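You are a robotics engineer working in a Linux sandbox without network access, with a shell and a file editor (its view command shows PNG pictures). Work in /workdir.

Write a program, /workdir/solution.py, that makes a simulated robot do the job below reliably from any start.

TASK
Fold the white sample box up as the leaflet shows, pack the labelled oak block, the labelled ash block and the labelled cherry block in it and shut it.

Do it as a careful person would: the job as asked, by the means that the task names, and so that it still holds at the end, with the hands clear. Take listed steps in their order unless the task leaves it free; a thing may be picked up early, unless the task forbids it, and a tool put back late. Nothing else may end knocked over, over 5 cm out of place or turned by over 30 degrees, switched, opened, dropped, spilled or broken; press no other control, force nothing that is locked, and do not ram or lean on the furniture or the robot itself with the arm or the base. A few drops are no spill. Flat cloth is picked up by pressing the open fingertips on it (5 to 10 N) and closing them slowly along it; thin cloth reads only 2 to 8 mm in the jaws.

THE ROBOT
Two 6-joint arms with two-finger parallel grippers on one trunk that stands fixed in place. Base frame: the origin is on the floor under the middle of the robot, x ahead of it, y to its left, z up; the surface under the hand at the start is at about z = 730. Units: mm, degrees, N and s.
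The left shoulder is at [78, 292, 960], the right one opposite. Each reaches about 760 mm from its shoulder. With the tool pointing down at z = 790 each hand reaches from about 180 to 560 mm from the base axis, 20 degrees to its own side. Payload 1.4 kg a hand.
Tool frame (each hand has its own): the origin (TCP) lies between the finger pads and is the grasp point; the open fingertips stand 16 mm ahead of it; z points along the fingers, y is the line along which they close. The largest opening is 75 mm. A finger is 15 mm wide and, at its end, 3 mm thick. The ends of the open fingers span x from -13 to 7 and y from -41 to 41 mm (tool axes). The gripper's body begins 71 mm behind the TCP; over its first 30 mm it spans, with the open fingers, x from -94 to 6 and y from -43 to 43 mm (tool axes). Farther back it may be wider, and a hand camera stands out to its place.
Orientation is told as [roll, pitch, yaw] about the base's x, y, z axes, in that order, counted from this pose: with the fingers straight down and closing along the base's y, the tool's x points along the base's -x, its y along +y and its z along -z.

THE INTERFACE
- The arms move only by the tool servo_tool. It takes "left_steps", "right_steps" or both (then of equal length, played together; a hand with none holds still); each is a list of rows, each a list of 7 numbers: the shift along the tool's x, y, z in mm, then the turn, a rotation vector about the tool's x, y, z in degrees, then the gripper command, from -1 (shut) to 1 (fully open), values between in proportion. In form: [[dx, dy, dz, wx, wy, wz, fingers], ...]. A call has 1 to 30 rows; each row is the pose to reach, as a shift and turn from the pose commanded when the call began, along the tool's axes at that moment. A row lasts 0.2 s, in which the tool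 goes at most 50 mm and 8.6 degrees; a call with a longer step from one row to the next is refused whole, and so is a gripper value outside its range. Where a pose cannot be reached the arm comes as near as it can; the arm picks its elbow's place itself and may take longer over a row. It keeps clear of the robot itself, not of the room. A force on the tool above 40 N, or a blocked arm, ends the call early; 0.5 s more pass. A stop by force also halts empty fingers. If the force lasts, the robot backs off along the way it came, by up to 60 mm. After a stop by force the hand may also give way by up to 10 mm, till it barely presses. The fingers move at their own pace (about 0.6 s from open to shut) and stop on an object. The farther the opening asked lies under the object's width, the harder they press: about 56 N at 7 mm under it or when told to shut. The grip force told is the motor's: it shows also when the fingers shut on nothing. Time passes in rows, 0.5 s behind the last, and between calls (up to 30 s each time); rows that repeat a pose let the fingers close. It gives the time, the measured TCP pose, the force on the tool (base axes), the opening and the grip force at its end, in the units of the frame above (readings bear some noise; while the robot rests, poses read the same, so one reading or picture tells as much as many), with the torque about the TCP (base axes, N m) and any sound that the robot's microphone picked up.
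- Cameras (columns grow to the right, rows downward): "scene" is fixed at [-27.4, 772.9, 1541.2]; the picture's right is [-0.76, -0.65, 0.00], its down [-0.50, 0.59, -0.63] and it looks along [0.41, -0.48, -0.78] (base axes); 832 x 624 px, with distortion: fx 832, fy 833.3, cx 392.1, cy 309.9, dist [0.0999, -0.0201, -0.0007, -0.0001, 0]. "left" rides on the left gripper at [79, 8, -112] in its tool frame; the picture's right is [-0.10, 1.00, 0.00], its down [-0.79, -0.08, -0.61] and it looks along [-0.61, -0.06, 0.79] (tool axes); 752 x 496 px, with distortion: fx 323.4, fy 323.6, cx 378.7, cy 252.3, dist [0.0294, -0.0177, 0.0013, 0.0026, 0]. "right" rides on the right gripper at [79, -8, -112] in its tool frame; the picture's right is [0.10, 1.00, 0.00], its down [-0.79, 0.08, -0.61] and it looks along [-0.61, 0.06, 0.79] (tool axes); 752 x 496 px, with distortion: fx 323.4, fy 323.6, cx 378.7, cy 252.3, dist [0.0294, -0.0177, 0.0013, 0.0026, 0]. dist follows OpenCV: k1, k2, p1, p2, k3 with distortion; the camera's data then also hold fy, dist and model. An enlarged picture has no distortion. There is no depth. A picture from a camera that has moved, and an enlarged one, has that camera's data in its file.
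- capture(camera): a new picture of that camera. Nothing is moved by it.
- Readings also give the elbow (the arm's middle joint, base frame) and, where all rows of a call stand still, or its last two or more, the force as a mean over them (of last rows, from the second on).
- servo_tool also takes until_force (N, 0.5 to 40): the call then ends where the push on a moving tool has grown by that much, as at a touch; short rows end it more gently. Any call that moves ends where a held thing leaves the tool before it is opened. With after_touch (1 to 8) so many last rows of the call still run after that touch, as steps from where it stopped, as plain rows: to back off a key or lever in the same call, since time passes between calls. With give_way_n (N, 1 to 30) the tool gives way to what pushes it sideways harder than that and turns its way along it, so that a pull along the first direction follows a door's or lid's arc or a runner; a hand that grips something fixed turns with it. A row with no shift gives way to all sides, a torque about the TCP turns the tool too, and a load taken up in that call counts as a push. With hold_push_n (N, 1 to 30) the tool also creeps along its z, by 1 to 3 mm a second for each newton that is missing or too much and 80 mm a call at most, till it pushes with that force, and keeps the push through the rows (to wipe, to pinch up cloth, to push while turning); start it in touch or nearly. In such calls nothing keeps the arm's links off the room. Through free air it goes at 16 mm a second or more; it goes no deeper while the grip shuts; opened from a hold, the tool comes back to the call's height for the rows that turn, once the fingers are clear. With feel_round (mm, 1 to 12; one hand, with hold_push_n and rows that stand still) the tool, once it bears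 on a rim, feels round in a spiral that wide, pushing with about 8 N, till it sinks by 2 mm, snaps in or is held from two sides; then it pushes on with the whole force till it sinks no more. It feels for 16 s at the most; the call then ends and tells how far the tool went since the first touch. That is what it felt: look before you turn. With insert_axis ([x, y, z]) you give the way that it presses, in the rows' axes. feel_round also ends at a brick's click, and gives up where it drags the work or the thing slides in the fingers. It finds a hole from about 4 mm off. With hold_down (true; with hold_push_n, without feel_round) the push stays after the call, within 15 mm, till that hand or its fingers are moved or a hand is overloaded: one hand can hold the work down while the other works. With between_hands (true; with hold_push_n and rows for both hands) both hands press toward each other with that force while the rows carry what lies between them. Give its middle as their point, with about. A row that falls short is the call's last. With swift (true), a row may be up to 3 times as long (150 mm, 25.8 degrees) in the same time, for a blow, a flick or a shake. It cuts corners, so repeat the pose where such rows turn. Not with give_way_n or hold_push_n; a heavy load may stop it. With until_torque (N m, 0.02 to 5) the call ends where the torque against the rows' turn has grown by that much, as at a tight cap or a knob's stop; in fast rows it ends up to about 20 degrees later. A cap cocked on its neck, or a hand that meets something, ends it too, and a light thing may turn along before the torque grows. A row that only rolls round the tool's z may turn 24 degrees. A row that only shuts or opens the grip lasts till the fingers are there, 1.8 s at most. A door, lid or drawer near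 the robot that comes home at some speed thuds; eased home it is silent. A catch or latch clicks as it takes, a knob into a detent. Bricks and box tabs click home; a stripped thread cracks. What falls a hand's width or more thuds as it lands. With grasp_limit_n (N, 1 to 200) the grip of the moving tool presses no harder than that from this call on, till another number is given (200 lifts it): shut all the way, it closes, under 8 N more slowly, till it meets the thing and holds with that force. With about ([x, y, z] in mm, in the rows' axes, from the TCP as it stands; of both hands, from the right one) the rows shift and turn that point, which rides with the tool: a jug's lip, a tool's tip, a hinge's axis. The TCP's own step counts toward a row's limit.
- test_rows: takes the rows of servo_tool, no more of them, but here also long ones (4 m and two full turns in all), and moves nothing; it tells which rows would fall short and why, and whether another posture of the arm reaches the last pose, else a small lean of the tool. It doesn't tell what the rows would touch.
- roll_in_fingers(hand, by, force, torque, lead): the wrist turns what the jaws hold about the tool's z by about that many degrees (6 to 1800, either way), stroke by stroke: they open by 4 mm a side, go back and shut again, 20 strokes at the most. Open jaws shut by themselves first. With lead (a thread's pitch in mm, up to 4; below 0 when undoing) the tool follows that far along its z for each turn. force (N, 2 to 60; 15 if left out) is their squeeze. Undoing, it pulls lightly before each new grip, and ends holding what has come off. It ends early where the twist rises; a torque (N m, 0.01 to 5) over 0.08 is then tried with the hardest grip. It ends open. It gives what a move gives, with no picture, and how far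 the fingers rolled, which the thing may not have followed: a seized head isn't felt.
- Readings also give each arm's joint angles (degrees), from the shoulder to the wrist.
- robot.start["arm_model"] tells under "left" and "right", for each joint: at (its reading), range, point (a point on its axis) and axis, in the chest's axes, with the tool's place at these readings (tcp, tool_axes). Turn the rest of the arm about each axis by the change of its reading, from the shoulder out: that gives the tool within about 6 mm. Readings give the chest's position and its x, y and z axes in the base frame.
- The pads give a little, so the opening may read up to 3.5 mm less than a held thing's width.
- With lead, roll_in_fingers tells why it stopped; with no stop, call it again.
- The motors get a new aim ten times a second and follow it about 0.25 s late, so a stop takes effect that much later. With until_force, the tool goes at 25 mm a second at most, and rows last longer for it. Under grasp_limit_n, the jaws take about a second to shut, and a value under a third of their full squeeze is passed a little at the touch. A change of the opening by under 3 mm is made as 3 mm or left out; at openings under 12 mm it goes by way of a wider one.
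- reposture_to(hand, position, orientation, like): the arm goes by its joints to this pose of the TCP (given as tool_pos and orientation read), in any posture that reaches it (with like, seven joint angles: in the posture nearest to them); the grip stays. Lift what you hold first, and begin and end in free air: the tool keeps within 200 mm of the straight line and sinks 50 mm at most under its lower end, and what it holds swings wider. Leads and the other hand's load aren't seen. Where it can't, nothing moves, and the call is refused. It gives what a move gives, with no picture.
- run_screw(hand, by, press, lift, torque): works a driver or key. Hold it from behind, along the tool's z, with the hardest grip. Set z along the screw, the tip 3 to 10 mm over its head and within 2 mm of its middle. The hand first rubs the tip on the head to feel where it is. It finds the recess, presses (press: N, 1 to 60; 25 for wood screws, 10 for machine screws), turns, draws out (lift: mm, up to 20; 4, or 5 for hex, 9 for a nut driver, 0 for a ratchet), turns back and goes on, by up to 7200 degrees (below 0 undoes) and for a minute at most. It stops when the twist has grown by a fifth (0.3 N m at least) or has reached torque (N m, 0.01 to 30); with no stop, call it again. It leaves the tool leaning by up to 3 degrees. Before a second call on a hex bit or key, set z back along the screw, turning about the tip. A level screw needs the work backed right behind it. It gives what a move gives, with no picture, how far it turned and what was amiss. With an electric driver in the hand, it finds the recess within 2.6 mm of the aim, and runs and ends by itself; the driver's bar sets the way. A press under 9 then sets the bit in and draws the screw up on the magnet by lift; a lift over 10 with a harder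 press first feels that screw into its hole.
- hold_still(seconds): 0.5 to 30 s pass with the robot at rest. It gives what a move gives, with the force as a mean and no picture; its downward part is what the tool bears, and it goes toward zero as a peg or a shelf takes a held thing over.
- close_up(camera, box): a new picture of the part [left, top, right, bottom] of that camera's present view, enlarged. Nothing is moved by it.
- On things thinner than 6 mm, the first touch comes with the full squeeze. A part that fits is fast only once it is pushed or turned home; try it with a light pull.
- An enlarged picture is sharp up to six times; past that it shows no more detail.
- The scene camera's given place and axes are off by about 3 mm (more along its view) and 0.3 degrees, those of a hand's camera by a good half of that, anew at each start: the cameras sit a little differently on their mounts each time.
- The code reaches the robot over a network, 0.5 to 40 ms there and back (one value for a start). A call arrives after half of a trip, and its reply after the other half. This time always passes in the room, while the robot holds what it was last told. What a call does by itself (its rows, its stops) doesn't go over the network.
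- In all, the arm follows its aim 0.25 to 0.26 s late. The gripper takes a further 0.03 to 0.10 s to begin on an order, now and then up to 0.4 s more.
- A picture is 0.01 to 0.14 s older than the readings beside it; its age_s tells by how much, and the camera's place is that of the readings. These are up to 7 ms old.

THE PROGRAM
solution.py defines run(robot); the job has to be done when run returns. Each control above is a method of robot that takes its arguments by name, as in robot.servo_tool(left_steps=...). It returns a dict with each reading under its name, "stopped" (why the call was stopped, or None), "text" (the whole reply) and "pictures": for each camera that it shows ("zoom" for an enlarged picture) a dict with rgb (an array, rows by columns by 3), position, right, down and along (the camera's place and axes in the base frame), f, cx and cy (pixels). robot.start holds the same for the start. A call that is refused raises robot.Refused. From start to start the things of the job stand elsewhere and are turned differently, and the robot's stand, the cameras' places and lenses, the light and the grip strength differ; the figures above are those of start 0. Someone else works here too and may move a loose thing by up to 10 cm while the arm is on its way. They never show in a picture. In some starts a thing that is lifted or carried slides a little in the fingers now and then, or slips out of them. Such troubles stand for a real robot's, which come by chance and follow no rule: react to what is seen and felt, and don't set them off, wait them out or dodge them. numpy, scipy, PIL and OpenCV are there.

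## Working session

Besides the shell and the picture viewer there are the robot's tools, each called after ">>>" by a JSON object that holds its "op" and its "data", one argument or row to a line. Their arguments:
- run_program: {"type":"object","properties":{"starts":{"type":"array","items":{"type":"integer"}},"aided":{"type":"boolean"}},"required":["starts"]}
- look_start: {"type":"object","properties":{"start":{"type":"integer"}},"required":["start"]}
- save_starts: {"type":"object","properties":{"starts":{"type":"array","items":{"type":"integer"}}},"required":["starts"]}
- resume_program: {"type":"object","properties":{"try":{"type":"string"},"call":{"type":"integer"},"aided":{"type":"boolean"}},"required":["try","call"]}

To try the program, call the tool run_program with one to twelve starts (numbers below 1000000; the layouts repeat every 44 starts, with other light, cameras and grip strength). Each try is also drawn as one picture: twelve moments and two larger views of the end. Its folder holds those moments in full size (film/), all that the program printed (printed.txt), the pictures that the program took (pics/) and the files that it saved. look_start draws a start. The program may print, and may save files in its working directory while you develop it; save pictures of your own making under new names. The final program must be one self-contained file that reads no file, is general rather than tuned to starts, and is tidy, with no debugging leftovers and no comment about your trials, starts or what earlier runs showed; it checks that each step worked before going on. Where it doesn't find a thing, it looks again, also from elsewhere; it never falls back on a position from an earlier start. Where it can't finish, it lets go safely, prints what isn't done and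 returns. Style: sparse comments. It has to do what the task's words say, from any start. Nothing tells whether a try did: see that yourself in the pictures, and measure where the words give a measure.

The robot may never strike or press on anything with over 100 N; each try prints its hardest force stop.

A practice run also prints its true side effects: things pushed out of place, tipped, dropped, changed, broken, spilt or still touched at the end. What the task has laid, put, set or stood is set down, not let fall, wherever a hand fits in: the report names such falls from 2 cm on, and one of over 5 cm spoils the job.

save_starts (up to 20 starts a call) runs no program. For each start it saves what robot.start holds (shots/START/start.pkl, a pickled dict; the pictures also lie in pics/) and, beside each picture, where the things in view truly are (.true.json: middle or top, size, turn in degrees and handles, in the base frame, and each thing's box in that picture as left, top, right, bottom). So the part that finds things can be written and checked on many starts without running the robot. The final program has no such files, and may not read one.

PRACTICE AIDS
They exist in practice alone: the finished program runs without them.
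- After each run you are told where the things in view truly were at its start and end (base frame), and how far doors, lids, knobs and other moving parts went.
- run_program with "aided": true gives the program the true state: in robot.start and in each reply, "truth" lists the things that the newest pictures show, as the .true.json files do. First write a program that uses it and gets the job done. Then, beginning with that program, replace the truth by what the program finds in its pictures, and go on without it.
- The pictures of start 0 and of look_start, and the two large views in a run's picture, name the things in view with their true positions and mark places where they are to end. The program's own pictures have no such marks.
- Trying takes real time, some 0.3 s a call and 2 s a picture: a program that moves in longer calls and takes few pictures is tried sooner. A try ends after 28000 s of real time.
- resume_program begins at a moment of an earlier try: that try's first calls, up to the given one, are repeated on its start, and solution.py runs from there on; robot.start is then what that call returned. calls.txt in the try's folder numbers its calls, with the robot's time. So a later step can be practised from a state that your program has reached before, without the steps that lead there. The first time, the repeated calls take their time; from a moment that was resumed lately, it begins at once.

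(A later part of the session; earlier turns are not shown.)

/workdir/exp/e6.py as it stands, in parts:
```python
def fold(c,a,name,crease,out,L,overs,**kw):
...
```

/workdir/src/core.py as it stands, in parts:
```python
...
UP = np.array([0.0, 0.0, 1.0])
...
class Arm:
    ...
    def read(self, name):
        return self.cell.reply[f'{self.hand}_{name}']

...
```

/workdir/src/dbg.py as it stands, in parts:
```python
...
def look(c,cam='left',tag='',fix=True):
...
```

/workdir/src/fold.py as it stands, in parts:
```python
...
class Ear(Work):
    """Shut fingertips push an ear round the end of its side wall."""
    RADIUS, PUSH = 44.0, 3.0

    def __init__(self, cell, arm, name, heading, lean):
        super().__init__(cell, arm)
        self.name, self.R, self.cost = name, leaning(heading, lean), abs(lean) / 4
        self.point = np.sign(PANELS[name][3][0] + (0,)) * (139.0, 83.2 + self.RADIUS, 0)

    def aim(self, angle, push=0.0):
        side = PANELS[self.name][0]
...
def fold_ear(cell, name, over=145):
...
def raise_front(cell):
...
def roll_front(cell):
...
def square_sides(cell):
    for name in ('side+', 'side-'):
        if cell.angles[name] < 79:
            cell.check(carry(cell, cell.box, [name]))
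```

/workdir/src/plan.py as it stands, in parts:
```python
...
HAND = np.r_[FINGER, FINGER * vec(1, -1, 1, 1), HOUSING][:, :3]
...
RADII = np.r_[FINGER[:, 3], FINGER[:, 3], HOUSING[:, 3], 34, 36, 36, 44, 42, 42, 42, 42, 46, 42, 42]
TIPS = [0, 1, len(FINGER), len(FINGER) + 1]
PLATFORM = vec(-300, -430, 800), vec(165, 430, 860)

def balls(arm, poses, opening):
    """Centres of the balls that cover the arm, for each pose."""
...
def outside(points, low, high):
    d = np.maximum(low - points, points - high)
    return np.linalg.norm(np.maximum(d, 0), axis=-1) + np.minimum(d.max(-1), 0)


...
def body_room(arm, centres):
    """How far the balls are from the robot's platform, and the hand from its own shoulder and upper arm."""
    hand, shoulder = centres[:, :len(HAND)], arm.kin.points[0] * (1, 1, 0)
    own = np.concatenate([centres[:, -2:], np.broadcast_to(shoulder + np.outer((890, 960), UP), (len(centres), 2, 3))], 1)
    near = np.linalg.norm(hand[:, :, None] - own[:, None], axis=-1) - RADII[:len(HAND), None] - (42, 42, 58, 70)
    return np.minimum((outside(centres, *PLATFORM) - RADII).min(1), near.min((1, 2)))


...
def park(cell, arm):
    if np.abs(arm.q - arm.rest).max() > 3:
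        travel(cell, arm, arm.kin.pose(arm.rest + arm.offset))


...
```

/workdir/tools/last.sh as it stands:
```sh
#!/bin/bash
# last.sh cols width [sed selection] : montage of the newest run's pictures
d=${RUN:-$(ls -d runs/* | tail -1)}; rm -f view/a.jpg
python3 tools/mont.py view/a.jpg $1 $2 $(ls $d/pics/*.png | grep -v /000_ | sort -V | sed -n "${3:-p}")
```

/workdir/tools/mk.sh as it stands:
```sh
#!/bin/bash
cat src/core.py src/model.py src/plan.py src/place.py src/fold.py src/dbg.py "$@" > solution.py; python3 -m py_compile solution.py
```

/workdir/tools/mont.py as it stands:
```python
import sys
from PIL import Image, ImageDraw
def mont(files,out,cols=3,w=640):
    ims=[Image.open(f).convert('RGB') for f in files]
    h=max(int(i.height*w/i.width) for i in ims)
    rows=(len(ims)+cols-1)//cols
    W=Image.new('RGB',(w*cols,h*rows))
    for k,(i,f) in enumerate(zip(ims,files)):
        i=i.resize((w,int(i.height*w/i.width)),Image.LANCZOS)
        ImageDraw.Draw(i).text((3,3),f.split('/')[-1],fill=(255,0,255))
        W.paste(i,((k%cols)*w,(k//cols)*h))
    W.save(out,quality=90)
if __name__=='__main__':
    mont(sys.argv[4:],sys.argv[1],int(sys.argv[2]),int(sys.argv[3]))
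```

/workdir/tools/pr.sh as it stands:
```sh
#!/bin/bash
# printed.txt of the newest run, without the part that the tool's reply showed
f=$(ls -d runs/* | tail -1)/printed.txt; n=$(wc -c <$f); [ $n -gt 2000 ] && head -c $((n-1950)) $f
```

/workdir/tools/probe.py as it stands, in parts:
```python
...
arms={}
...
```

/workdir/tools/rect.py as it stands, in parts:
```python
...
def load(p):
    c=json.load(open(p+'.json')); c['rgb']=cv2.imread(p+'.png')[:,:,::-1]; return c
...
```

>>> {"op": "resume_program", "data": {
  "try": "039_start0",
  "call": 202,
  "aided": true
}}

```text
start 0: the program ran to its end; ended at 492 s after 25 calls; force stops 0; side effects: none; picture: runs/040_start0/film.png
truly, at the start (base frame, mm): white sample box middle [336.0, 246.0, 731.0], turned -7.0 degrees; labelled oak block middle [517.0, -143.0, 751.0], turned 71.0 degrees; white sample box inside top [336.0, 248.0, 733.0], turned -7.0 degrees; labelled ash block middle [441.0, -117.0, 751.0], turned 71.0 degrees; labelled cherry block middle [366.0, -90.0, 751.0], turned 71.0 degrees; order board middle [441.0, -117.0, 736.0], turned 71.0 degrees; white sample box inner wall middle [317.0, 82.0, 731.0], turned to 0.0 degrees (shut 90.0, open 0.0); white sample box front wall middle [324.0, 136.0, 731.0], turned to -0.0 degrees (shut 90.0, open 0.0); white sample box wall top middle [320.0, 109.0, 731.0], turned to -0.0 degrees (shut 90.0, open 0.0); white sample box left front ear middle [204.0, 148.0, 731.0], turned to -0.0 degrees (shut 90.0, open 0.0); white sample box left side middle [216.0, 260.0, 731.0], turned to 0.0 degrees (shut 90.0, open 0.0); white sample box right front ear middle [443.0, 121.0, 731.0], turned to -0.0 degrees (shut 90.0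, open 0.0); white sample box right side middle [456.0, 232.0, 731.0], turned to 0.0 degrees (shut 90.0, open 0.0); white sample box back wall middle [349.0, 356.0, 731.0], turned to -0.0 degrees (shut 90.0, open 0.0); white sample box left back ear middle [229.0, 369.0, 731.0], turned to 0.0 degrees (shut 90.0, open 0.0); white sample box right back ear middle [469.0, 342.0, 731.0], turned to 0.0 degrees (shut 90.0, open 0.0)
truly, at the end (base frame, mm): white sample box middle [355.0, 250.0, 732.0], turned 18.0 degrees; labelled oak block middle [517.0, -143.0, 751.0], turned 71.0 degrees; white sample box inside top [355.0, 252.0, 733.0], turned 18.0 degrees; labelled ash block middle [441.0, -117.0, 751.0], turned 71.0 degrees; labelled cherry block middle [366.0, -90.0, 751.0], turned 71.0 degrees; white sample box left back ear middle [226.0, 324.0, 755.0], turned to -0.8 degrees (shut 90.0, open 0.0); white sample box left side middle [260.0, 219.0, 755.0], turned to 80.7 degrees (shut 90.0, open 0.0); white sample box left lid wing middle [183.0, 425.0, 732.0], turned to 0.3 degrees (shut 90.0, open 0.0); white sample box back wall middle [321.0, 356.0, 731.0], turned to -0.0 degrees (shut 90.0, open 0.0); white sample box lid middle [289.0, 456.0, 731.0], turned to 0.0 degrees (shut 90.0, open 0.0); white sample box right back ear middle [395.0, 352.0, 754.0], turned to 87.4 degrees (shut 90.0, open 0.0); white sample box left front ear middle [294.0, 112.0, 755.0], turned to -0.8 degrees (shut 90.0, open 0.0); white sample box lid flap middle [258.0, 552.0, 732.0], turned to 0.0 degrees (shut 90.0, open 0.0); white sample box right side middle [446.0, 279.0, 756.0], turned to 92.0 degrees (shut 90.0, open 0.0); white sample box right lid wing middle [393.0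, 493.0, 732.0], turned to 0.1 degrees (shut 90.0, open 0.0); white sample box front wall middle [389.0, 145.0, 732.0], turned to 0.1 degrees (shut 90.0, open 0.0)
truly, parts that move: white sample box inner wall turns from 90 (shut) to 0 (open) degrees: 0 at the start, 0 to 0.1 on the way, 0.1 at the end; white sample box front wall turns from 90 (shut) to 0 (open) degrees: -0 at the start, -0 to 0.1 on the way, 0.1 at the end; white sample box wall top turns from 90 (shut) to 0 (open) degrees: -0 at the start, -0.1 to -0 on the way, -0.1 at the end; white sample box left front ear turns from 90 (shut) to 0 (open) degrees: -0 at the start, -5.6 to -0 on the way, -0.8 at the end; white sample box left side turns from 90 (shut) to 0 (open) degrees: 0 at the start, 0 to 137.2 on the way, 80.7 at the end; white sample box right front ear turns from 90 (shut) to 0 (open) degrees: -0 at the start, -40.2 to -0 on the way, -40.1 at the end; white sample box right side turns from 90 (shut) to 0 (open) degrees: 0 at the start, 0 to 92.1 on the way, 92 at the end; white sample box back wall turns from 90 (shut) to 0 (open) degrees: -0 at the start, -0 to 0.4 on the way, -0 at the end
score 18 Ear left   [-0.2  1.   0. ] hold [   0. -165.    3.] [ 0.  0. -1.] -18.0
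211 ear l at [87.4 43.4 54.4] err [ 14.2 -12.9   4.3] F [ 3.5 -3.2 -0.5] g 0.0 0.0
212  +be=170 +side=83 -fe=-1 +fe=-40 ([341.0, 204.0, 732.0], 33.0, 0)
215  +be=88 -fe=-1 +fe=-40 +side=83 -be=-1 ([341.0, 204.0, 732.0], 33.0, 0)
   searched 26 20 (array([360., 250.]), 18)
   carry left 2.4 25.2
225  +side=92 +be=87 +fe=-40 -side=81 -be=-1 ([355.0, 250.0, 732.0], 18.0, 0)
score 20 Ear left   [0.2 1.  0. ] hold [ -60. -165.    3.] [ 0.  0. -1.] -18.0
  !! 226 None {'left hand out of reach, approached as far as the arm can': "row 10 (row 10: the arm would meet the robot's body; short by 16.0 mm and 1.0 degrees)"}
TROUBLE the left arm was stopped
227  -be=-1 -side=81 +be=87 -fe=-1 +side=92 ([355.0, 250.0, 732.0], 18.0, 0)
```

```bash
cd /workdir && tools/pr.sh; tools/last.sh 5 384
```

```text
(no output)
```

View /workdir/view/a.jpg

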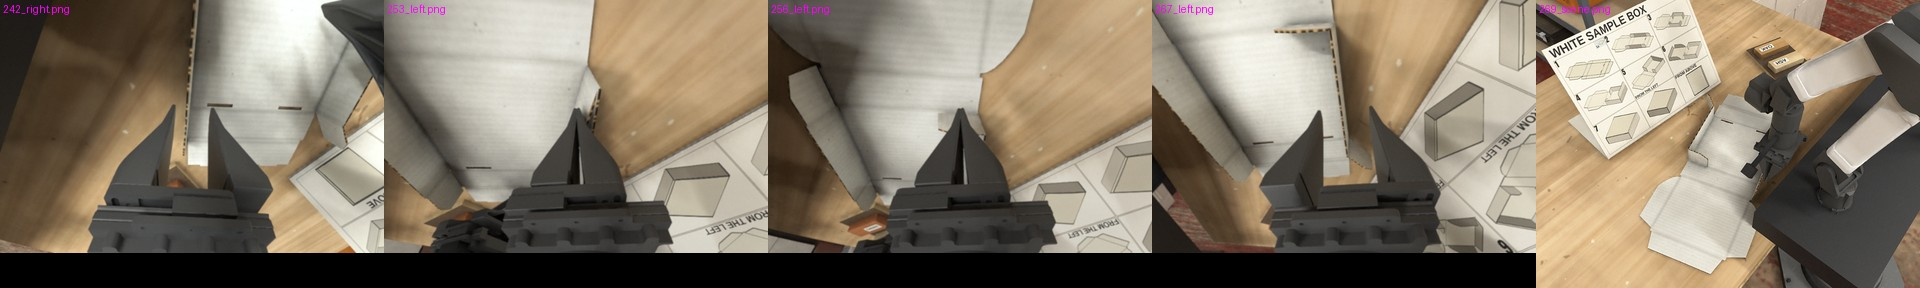

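```bash
cd /workdir && cat tools/probe2.py | head -40; cat > /tmp/d1.py <<'E'
def main(c):
    L=pickle.load(open('/workdir/runs/040_start0/log.pkl','rb'))
    a=c.arms['left']
    for k in (224,225):
        s=L[k]['arms']['left']; M=s['sent']; print(M.round(2),s['q'],s['opening'],L[k].get('left_tool_pos'),L[k].get('left_joint angles'))
        ce=balls(a,M[None],s['opening']); d=outside(ce,*PLATFORM)[0]-RADII; i=np.argsort(d)[:4]; print(i,d[i],ce[0,i],RADII[i],body_room(a,ce))
        hand, shoulder = ce[:, :len(HAND)], a.kin.points[0] * (1, 1, 0)
        own = np.concatenate([ce[:, -2:], np.broadcast_to(shoulder + np.outer((890, 960), UP), (1, 2, 3))], 1)
        near = np.linalg.norm(hand[:, :, None] - own[:, None], axis=-1) - RADII[:len(HAND), None] - (42, 42, 58, 70); print(near.min(1),near.argmin(1),len(HAND))
RESUME=('040_start0',225)
E
tools/mk.sh /tmp/d1.py;  python3 tools/fake.py 2>&1 | cut -c1-200; cat runs/040_start0/calls.txt | tail -4 | cut -c1-600
```

```text
exec(open('tools/probe.py').read().split('res=coll')[0])
from scipy.optimize import minimize
def parts(a,P,op):
    sh,el,kn,wr,ac=a.kin.shape(P)[2]; link=(wr-kn)/74; lat=np.cross(ac,link); return P,np.full(len(P),op),el,kn,wr,ac,link,lat
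S=[[],[]]; lab=[]
for o in D:
    if o['hand']=='left': continue
    m=re.search(r'\(row (\d+): ([^;]*)',o['text'])
    if m and 'other' not in m[2]: continue
    k=int(m[1])-1 if m else 30
    idx=[(i,1) for i in (k-1,k-3,k-7) if i>=0]+([(k,-1)] if m else [])
    for i,l in idx: S[0].append(parts(arms['right'],o['P'][i:i+1],o['op'])); S[1].append(parts(arms['left'],o['other'][None],o['oop'])); lab.append(l)
S=[[np.concatenate(x) for x in zip(*s)] for s in S]; lab=np.array(lab)
t0=np.array([(0,0,0,10),(-25,8,-35,22),(-70,10,-55,22),(-20,20,-75,25),(-70,20,-75,25),(-44,0,-110,35),(-44,0,-150,35),(60,0,-120,10)],float)
w0=np.array([(40,0,0,40),(0,0,0,35),(-30,0,0,30),(30,-37,0,36),(0,-74,0,40)],float)
def cen(s,x):
    P,op,el,kn,wr,ac,link,lat=s; t=x[:32].reshape(8,4); w=x[32:52].reshape(5,4); out=[]; r=[]
    for j,b in enumerate(t):
        for sg in (1,-1):
            p=np.c_[0*op+b[0],sg*(b[1]+op/2*(j<3)),0*op+b[2]]; out.append(np.einsum('nij,nj->ni',P[:,:3,:3],p)+P[:,:3,3]); r.append(b[3])
    for b in w: out.append(wr+b[0]*ac+b[1]*link+b[2]*lat); r.append(b[3])
    for k in (.2,.4,.6): out.append(kn+(el-kn)*k); r.append(x[52])
    return np.stack(out,1),np.array(r)
def dist(x,soft=0):
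    A,r=cen(S[0],x); B,_=cen(S[1],x); d=(np.linalg.norm(A[:,:,None]-B[:,None],axis=-1)-r[:,None]-r).reshape(len(A),-1); m=d.min(1)
    return m-soft*np.log(np.exp(-(d-m[:,None])/soft).sum(1)) if soft else m
x0=np.r_[t0.ravel(),w0.ravel(),34]
def loss(x): d=dist(x,1.5); return (np.logaddexp(0,-lab*d/2)**2*np.where(lab<0,2,1)).sum()+0.004*((x-x0)**2).sum()
x=minimize(loss,x0,method='L-BFGS-B',options=dict(maxiter=70)).x
print(x[:32].reshape(8,4),x[32:52].reshape(5,4),x[52]); d=dist(x); print(np.percentile(d[lab<0],[0,10,50,90,100]),np.percentile(d[lab>0],[0,5,10,50]))
[[ -0.3   0.9   0.  450.1]
 [  0.9   0.3  -0.  301.2]
 [ -0.    0.   -1.  845.5]
 [  0.    0.    0.    1. ]] [  5.8  35.1  92.1  53.5  89.7 -66.5] 44.0 None None
[43 42 14 20] [167.7 223.7 243.9 248.9] [[ 153.   291.  1069.7]
 [ 189.6  287.5 1124.5]
 [ 421.4  287.7  887.2]
 [ 429.1  285.5  920.4]] [42. 42. 14. 22.] [167.7]
[[216.3 237.8 289.6 279.5]] [[28 28 14 20]] 33
[[ -0.1   1.    0.  190.4]
 [  1.    0.1  -0.  322.1]
 [ -0.    0.   -1.  813.6]
 [  0.    0.    0.    1. ]] [  8.  -17.2 159.8  38.2  89.7 -74.2] 0.0 [204.2, 323.4, 822.5] [7.4, -15.6, 0.0, 156.3, 39.2, 89.7, -75.0]
[14 16 20 22] [2.7 4.2 6.5 7.6] [[181.7 316.6 855.5]
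 [181.5 291.6 869.9]
 [167.  310.2 888.5]
 [171.1 276.5 888.9]] [14. 15. 22. 22.] [2.7]
[[163.5 109.2  27.5  32.6]] [[28 28 20 27]] 33
calls 0 time 0 cpu 0.1
224 489.7 s servo_tool
225 489.7 s capture
226 492.5 s servo_tool
227 492.5 s capture
```

View /workdir/runs/040_start0/pics/269_scene.png

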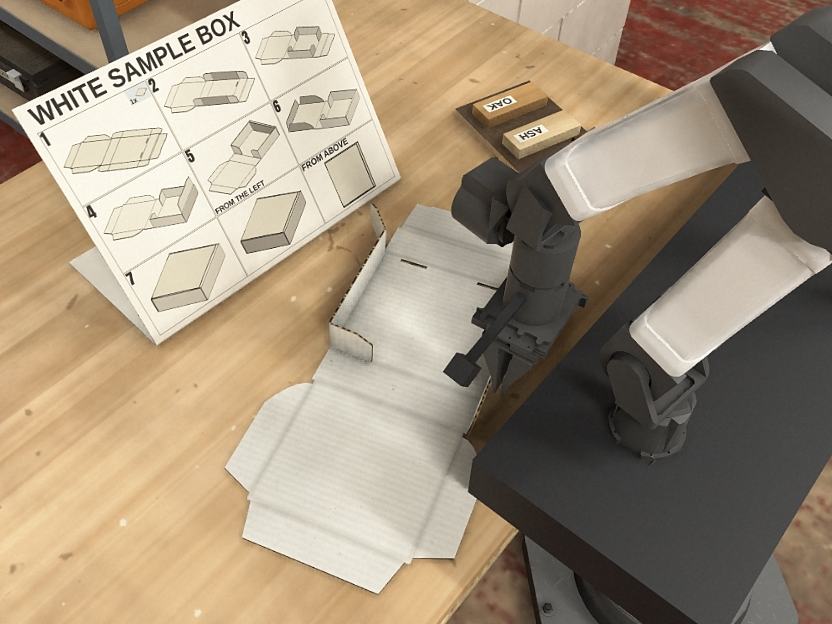

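```bash
cd /workdir && sed -i 's/PLATFORM = vec(-300, -430, 800), vec(165, 430, 860)/PLATFORM = vec(-300, -440, 795), vec(175, 440, 868)/' src/plan.py && python3 - <<'E'
s=open('src/fold.py').read()
s=s.replace("RADIUS, PUSH = 44.0, 3.0","RADIUS, PUSH = 44.0, 2.2")
open('src/fold.py','w').write(s)
E
cat > exp/e18.py <<'E'
RESUME=('040_start0',225)
def main(c):
    for name in ('back ear-','front ear+','front ear-'): fold_ear(c,name)
    square_sides(c)
    raise_front(c)
    roll_front(c)
    for a in c.arms.values(): park(c,a)
    look(c,((0,-30,20),170))
E
tools/mk.sh exp/e18.py;  python3 tools/fake.py 2>&1 | grep -v '^[0-9]* *$' | grep -v follow| cut -c1-150
```

```text
   searched 23 19 (array([375., 250.]), 0)
   carry left 0.9999999999999981 0.1
score 19 Ear left   [-0.2  1.   0. ] hold [ -60. -165.    3.] [ 0.  0. -1.] -18.0
239 ear l at [-75.7  54.5  50.1] err [0. 0. 0.] F [ 0.6 -0.  -0.7] g 0.0 0.1
score 19 Ear left   [-0.2 -1.   0. ] hold [ -60. -165.    3.] [ 0.   0.4 -0.9] -18.0
251 ear l at [ 73.2 -56.3  50.1] err [0. 0. 0.] F [ 0.6 -0.  -0.7] g 0.0 0.1
score 13 Ear left   [-0.5 -0.9  0. ] hold [  60. -165.    3.] [-0.1  0.6 -0.8] -18.0
262 ear l at [-79.2 -51.9  50.1] err [0. 0. 0.] F [ 0.6 -0.  -0.7] g 0.0 0.1
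   searched 61 13 (array([360., 250.]), -9)
   carry left 0.9999999999999981 0.1
score 13 FrontPinch left [   0.  -141.4    0. ] 0 [-1.  0.  0.]
   stand [51.4 -5. ] [-8.4 -0.2]
   shut -4.6 0.0 0.1 [18.5 -2.3] [18.5 -2.3]
score 13 Raise right [  0.  -86.5   0. ] 35 [1.  0.  0.2] hold [ 0. 65.  3.] [ 0.  0. -1.] -14.0
   edge [96.5  0. ]
   grasp [38.1 36.8] 0.0 0.0
   bent [45.7 17.7] 0.0 0.0
   searched 2 26 (array([360., 200.]), -9)
   carry left 0.9999999999999981 0.1
score 26 Roll right [-15.  -86.5   0. ] 8 [-1.  0.  0.] hold [-25.  65.   3.] [ 0.  0. -1.] -18.0
   shut [-3.5 14.9] 0.0 0.0
calls 92 time 216 cpu 10.5
```

>>> {"op": "resume_program", "data": {
  "try": "040_start0",
  "call": 225,
  "aided": true
}}

```text
start 0: the program ran to its end; ended at 669 s after 86 calls; force stops 1, the hardest at 46 N; side effects: none; picture: runs/041_start0/film.png
truly, at the start (base frame, mm): white sample box middle [336.0, 246.0, 731.0], turned -7.0 degrees; labelled oak block middle [517.0, -143.0, 751.0], turned 71.0 degrees; white sample box inside top [336.0, 248.0, 733.0], turned -7.0 degrees; labelled ash block middle [441.0, -117.0, 751.0], turned 71.0 degrees; labelled cherry block middle [366.0, -90.0, 751.0], turned 71.0 degrees; order board middle [441.0, -117.0, 736.0], turned 71.0 degrees; white sample box inner wall middle [317.0, 82.0, 731.0], turned to 0.0 degrees (shut 90.0, open 0.0); white sample box front wall middle [324.0, 136.0, 731.0], turned to -0.0 degrees (shut 90.0, open 0.0); white sample box wall top middle [320.0, 109.0, 731.0], turned to -0.0 degrees (shut 90.0, open 0.0); white sample box left front ear middle [204.0, 148.0, 731.0], turned to -0.0 degrees (shut 90.0, open 0.0); white sample box left side middle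 [216.0, 260.0, 731.0], turned to 0.0 degrees (shut 90.0, open 0.0); white sample box right front ear middle [443.0, 121.0, 731.0], turned to -0.0 degrees (shut 90.0, open 0.0); white sample box right side middle [456.0, 232.0, 731.0], turned to 0.0 degrees (shut 90.0, open 0.0); white sample box back wall middle [349.0, 356.0, 731.0], turned to -0.0 degrees (shut 90.0, open 0.0); white sample box left back ear middle [229.0, 369.0, 731.0], turned to 0.0 degrees (shut 90.0, open 0.0); white sample box right back ear middle [469.0, 342.0, 731.0], turned to 0.0 degrees (shut 90.0, open 0.0)
truly, at the end (base frame, mm): white sample box middle [362.0, 245.0, 732.0], turned -10.0 degrees; labelled oak block middle [517.0, -143.0, 751.0], turned 71.0 degrees; white sample box inside top [362.0, 247.0, 733.0], turned -10.0 degrees; labelled ash block middle [441.0, -117.0, 751.0], turned 71.0 degrees; labelled cherry block middle [366.0, -90.0, 751.0], turned 71.0 degrees; white sample box inner wall middle [334.0, 83.0, 732.0], turned to -0.0 degrees (shut 90.0, open 0.0); white sample box wall top middle [339.0, 109.0, 732.0], turned to 0.0 degrees (shut 90.0, open 0.0); white sample box front wall middle [343.0, 136.0, 732.0], turned to 0.0 degrees (shut 90.0, open 0.0); white sample box right front ear middle [416.0, 149.0, 758.0], turned to 85.4 degrees (shut 90.0, open 0.0); white sample box left front ear middle [244.0, 151.0, 755.0], turned to -0.7 degrees (shut 90.0, open 0.0); white sample box right side middle [459.0, 229.0, 756.0], turned to 85.6 degrees (shut 90.0, open 0.0); white sample box left side middle [263.0, 262.0, 755.0], turned to 80.8 degrees (shut 90.0, open 0.0); order board middle [441.0, -117.0, 736.0], turned 71.0 degrees; white sample box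 right back ear middle [446.0, 317.0, 757.0], turned to 87.2 degrees (shut 90.0, open 0.0); white sample box back wall middle [380.0, 355.0, 732.0], turned to -0.0 degrees (shut 90.0, open 0.0); white sample box left back ear middle [281.0, 371.0, 755.0], turned to 0.1 degrees (shut 90.0, open 0.0)
truly, parts that move: white sample box inner wall turns from 90 (shut) to 0 (open) degrees: 0 at the start, -0.1 to 12.5 on the way, -0 at the end; white sample box front wall turns from 90 (shut) to 0 (open) degrees: -0 at the start, -1.1 to 0.2 on the way, 0 at the end; white sample box wall top turns from 90 (shut) to 0 (open) degrees: -0 at the start, -0.2 to 13.1 on the way, 0 at the end; white sample box left front ear turns from 90 (shut) to 0 (open) degrees: -0 at the start, -0.8 to 1.5 on the way, -0.7 at the end; white sample box left side turns from 90 (shut) to 0 (open) degrees: 0 at the start, 0 to 99.6 on the way, 80.8 at the end; white sample box right front ear turns from 90 (shut) to 0 (open) degrees: -0 at the start, -40.2 to 166.1 on the way, 85.4 at the end; white sample box right side turns from 90 (shut) to 0 (open) degrees: 0 at the start, 0 to 92.2 on the way, 85.6 at the end; white sample box back wall turns from 90 (shut) to 0 (open) degrees: -0 at the start, -0.3 to 0.8 on the way, -0 at the end
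   searched 23 19 (array([375., 250.]), 0)
   carry left 2.4 23.2
235  +side=92 +be=87 +fe=-40 -side=81 -be=-1 ([367.0, 252.0, 732.0], 0.0, 0)
score 14 Ear left   [-0.2  1.   0. ] hold [   0. -165.    3.] [ 0.  0. -1.] -18.0
245 ear l at [-95.   55.8  50.3] err [-19.3   1.3   0.1] F [-2.7 -1.8  0.2] g 0.0 7.4
246  -be=2 -side=100 -fe=-1 +fe=-40 +be=87 ([367.0, 252.0, 732.0], 0.0, 0)
249  -fe=-1 +fe=-40 -side=81 +be=87 ([371.0, 253.0, 732.0], -1.0, 0)
score 19 Ear left   [-0.2 -1.   0. ] hold [ -60. -165.    3.] [ 0.   0.4 -0.9] -18.0
260 ear l at [ 87.8 -55.6  57.4] err [14.6  0.7  7.3] F [-0.2  2.3 -1.5] g 0.0 7.1
261  +fe=166 +side=86 -fe=-1 +be=87 -side=81 ([371.0, 253.0, 732.0], -1.0, 0)
264  +fe=86 -fe=-1 +side=86 -side=81 +be=87 ([371.0, 253.0, 732.0], -1.0, 0)
score 10 Ear left   [-0.2 -1.   0. ] hold [  60. -165.    3.] [-0.3  0.5 -0.8] -18.0
275 ear l at [-94.8 -47.9  50.8] err [-19.1   6.6   0.7] F [-2.   0.5  1.3] g 0.0 7.6
276  -fe=2 wall top=0 -side=84 +fe=86 front=-1 +side=86 +be=87 ([392.0, 262.0, 732.0], -8.0, 0)
279  -fe=-1 +fe=86 front=-0 -side=81 +side=86 +be=87 ([392.0, 261.0, 732.0], -8.0, 0)
   searched 60 13 (array([360., 250.]), -9)
   carry left 2.4 23.4
290  -side=81 -fe=-1 +be=87 +side=86 +fe=86 ([363.0, 247.0, 732.0], -9.0, 0)
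score 12 FrontPinch left [   0.  -141.4    0. ] 0 [-1.  0.  0.]
   stand [52.8 -2.3] [-6.9  1.2]
   shut -4.6 52.2 8.3 [50.3 -1.8] [-1.8  0.2]
   top 50.6 8.9 [43.2 18.9]
298  inner=12 wall top=13 +fe=86 -fe=-1 +side=86 -side=81 +be=87 ([363.0, 247.0, 732.0], -9.0, 0)
300  +fe=86 -fe=-1 +side=86 -side=81 +be=87 ([363.0, 247.0, 732.0], -9.0, 0)
score 12 FrontPinch left [   0.  -141.4    0. ] 0 [-1.  0.  0.]
   stand [51.9 -0.3] [-7.   4.1]
   shut -5.5 30.1 0.0 [48.7  0.5] [18.6  0.7]
306  +fe=85 -fe=-1 +side=86 -side=81 +be=87 ([362.0, 244.0, 732.0], -9.0, 0)
score 12 FrontPinch left [   0.  -141.4    0. ] 0 [-1.  0.  0.]
  !! 310 stopped in row 11 (left hand): the force on the tool passed its limit at 46 N (the readings are from after the stop); the commanded pose is now the measured one {}
TROUBLE the left arm was stopped
311  +fe=85 -fe=-1 +side=86 -side=81 +be=87 ([362.0, 245.0, 732.0], -10.0, 0)
```

```bash
cd /workdir && tools/pr.sh; tools/last.sh 5 384
```

```text
   searched 23 19 (array([375., 250.]), 0)
   carry left 2.4 23.2
235  +side=92 +be=87 +fe=-40 -side=81 -be=-1 ([367.0, 252.0, 732.0], 0.0, 0)
score 14 Ear left   [-0.2  1.   0. ] hold [   0. -165.    3.] [ 0.  0. -1.] -18.0
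245 ear l at [
```

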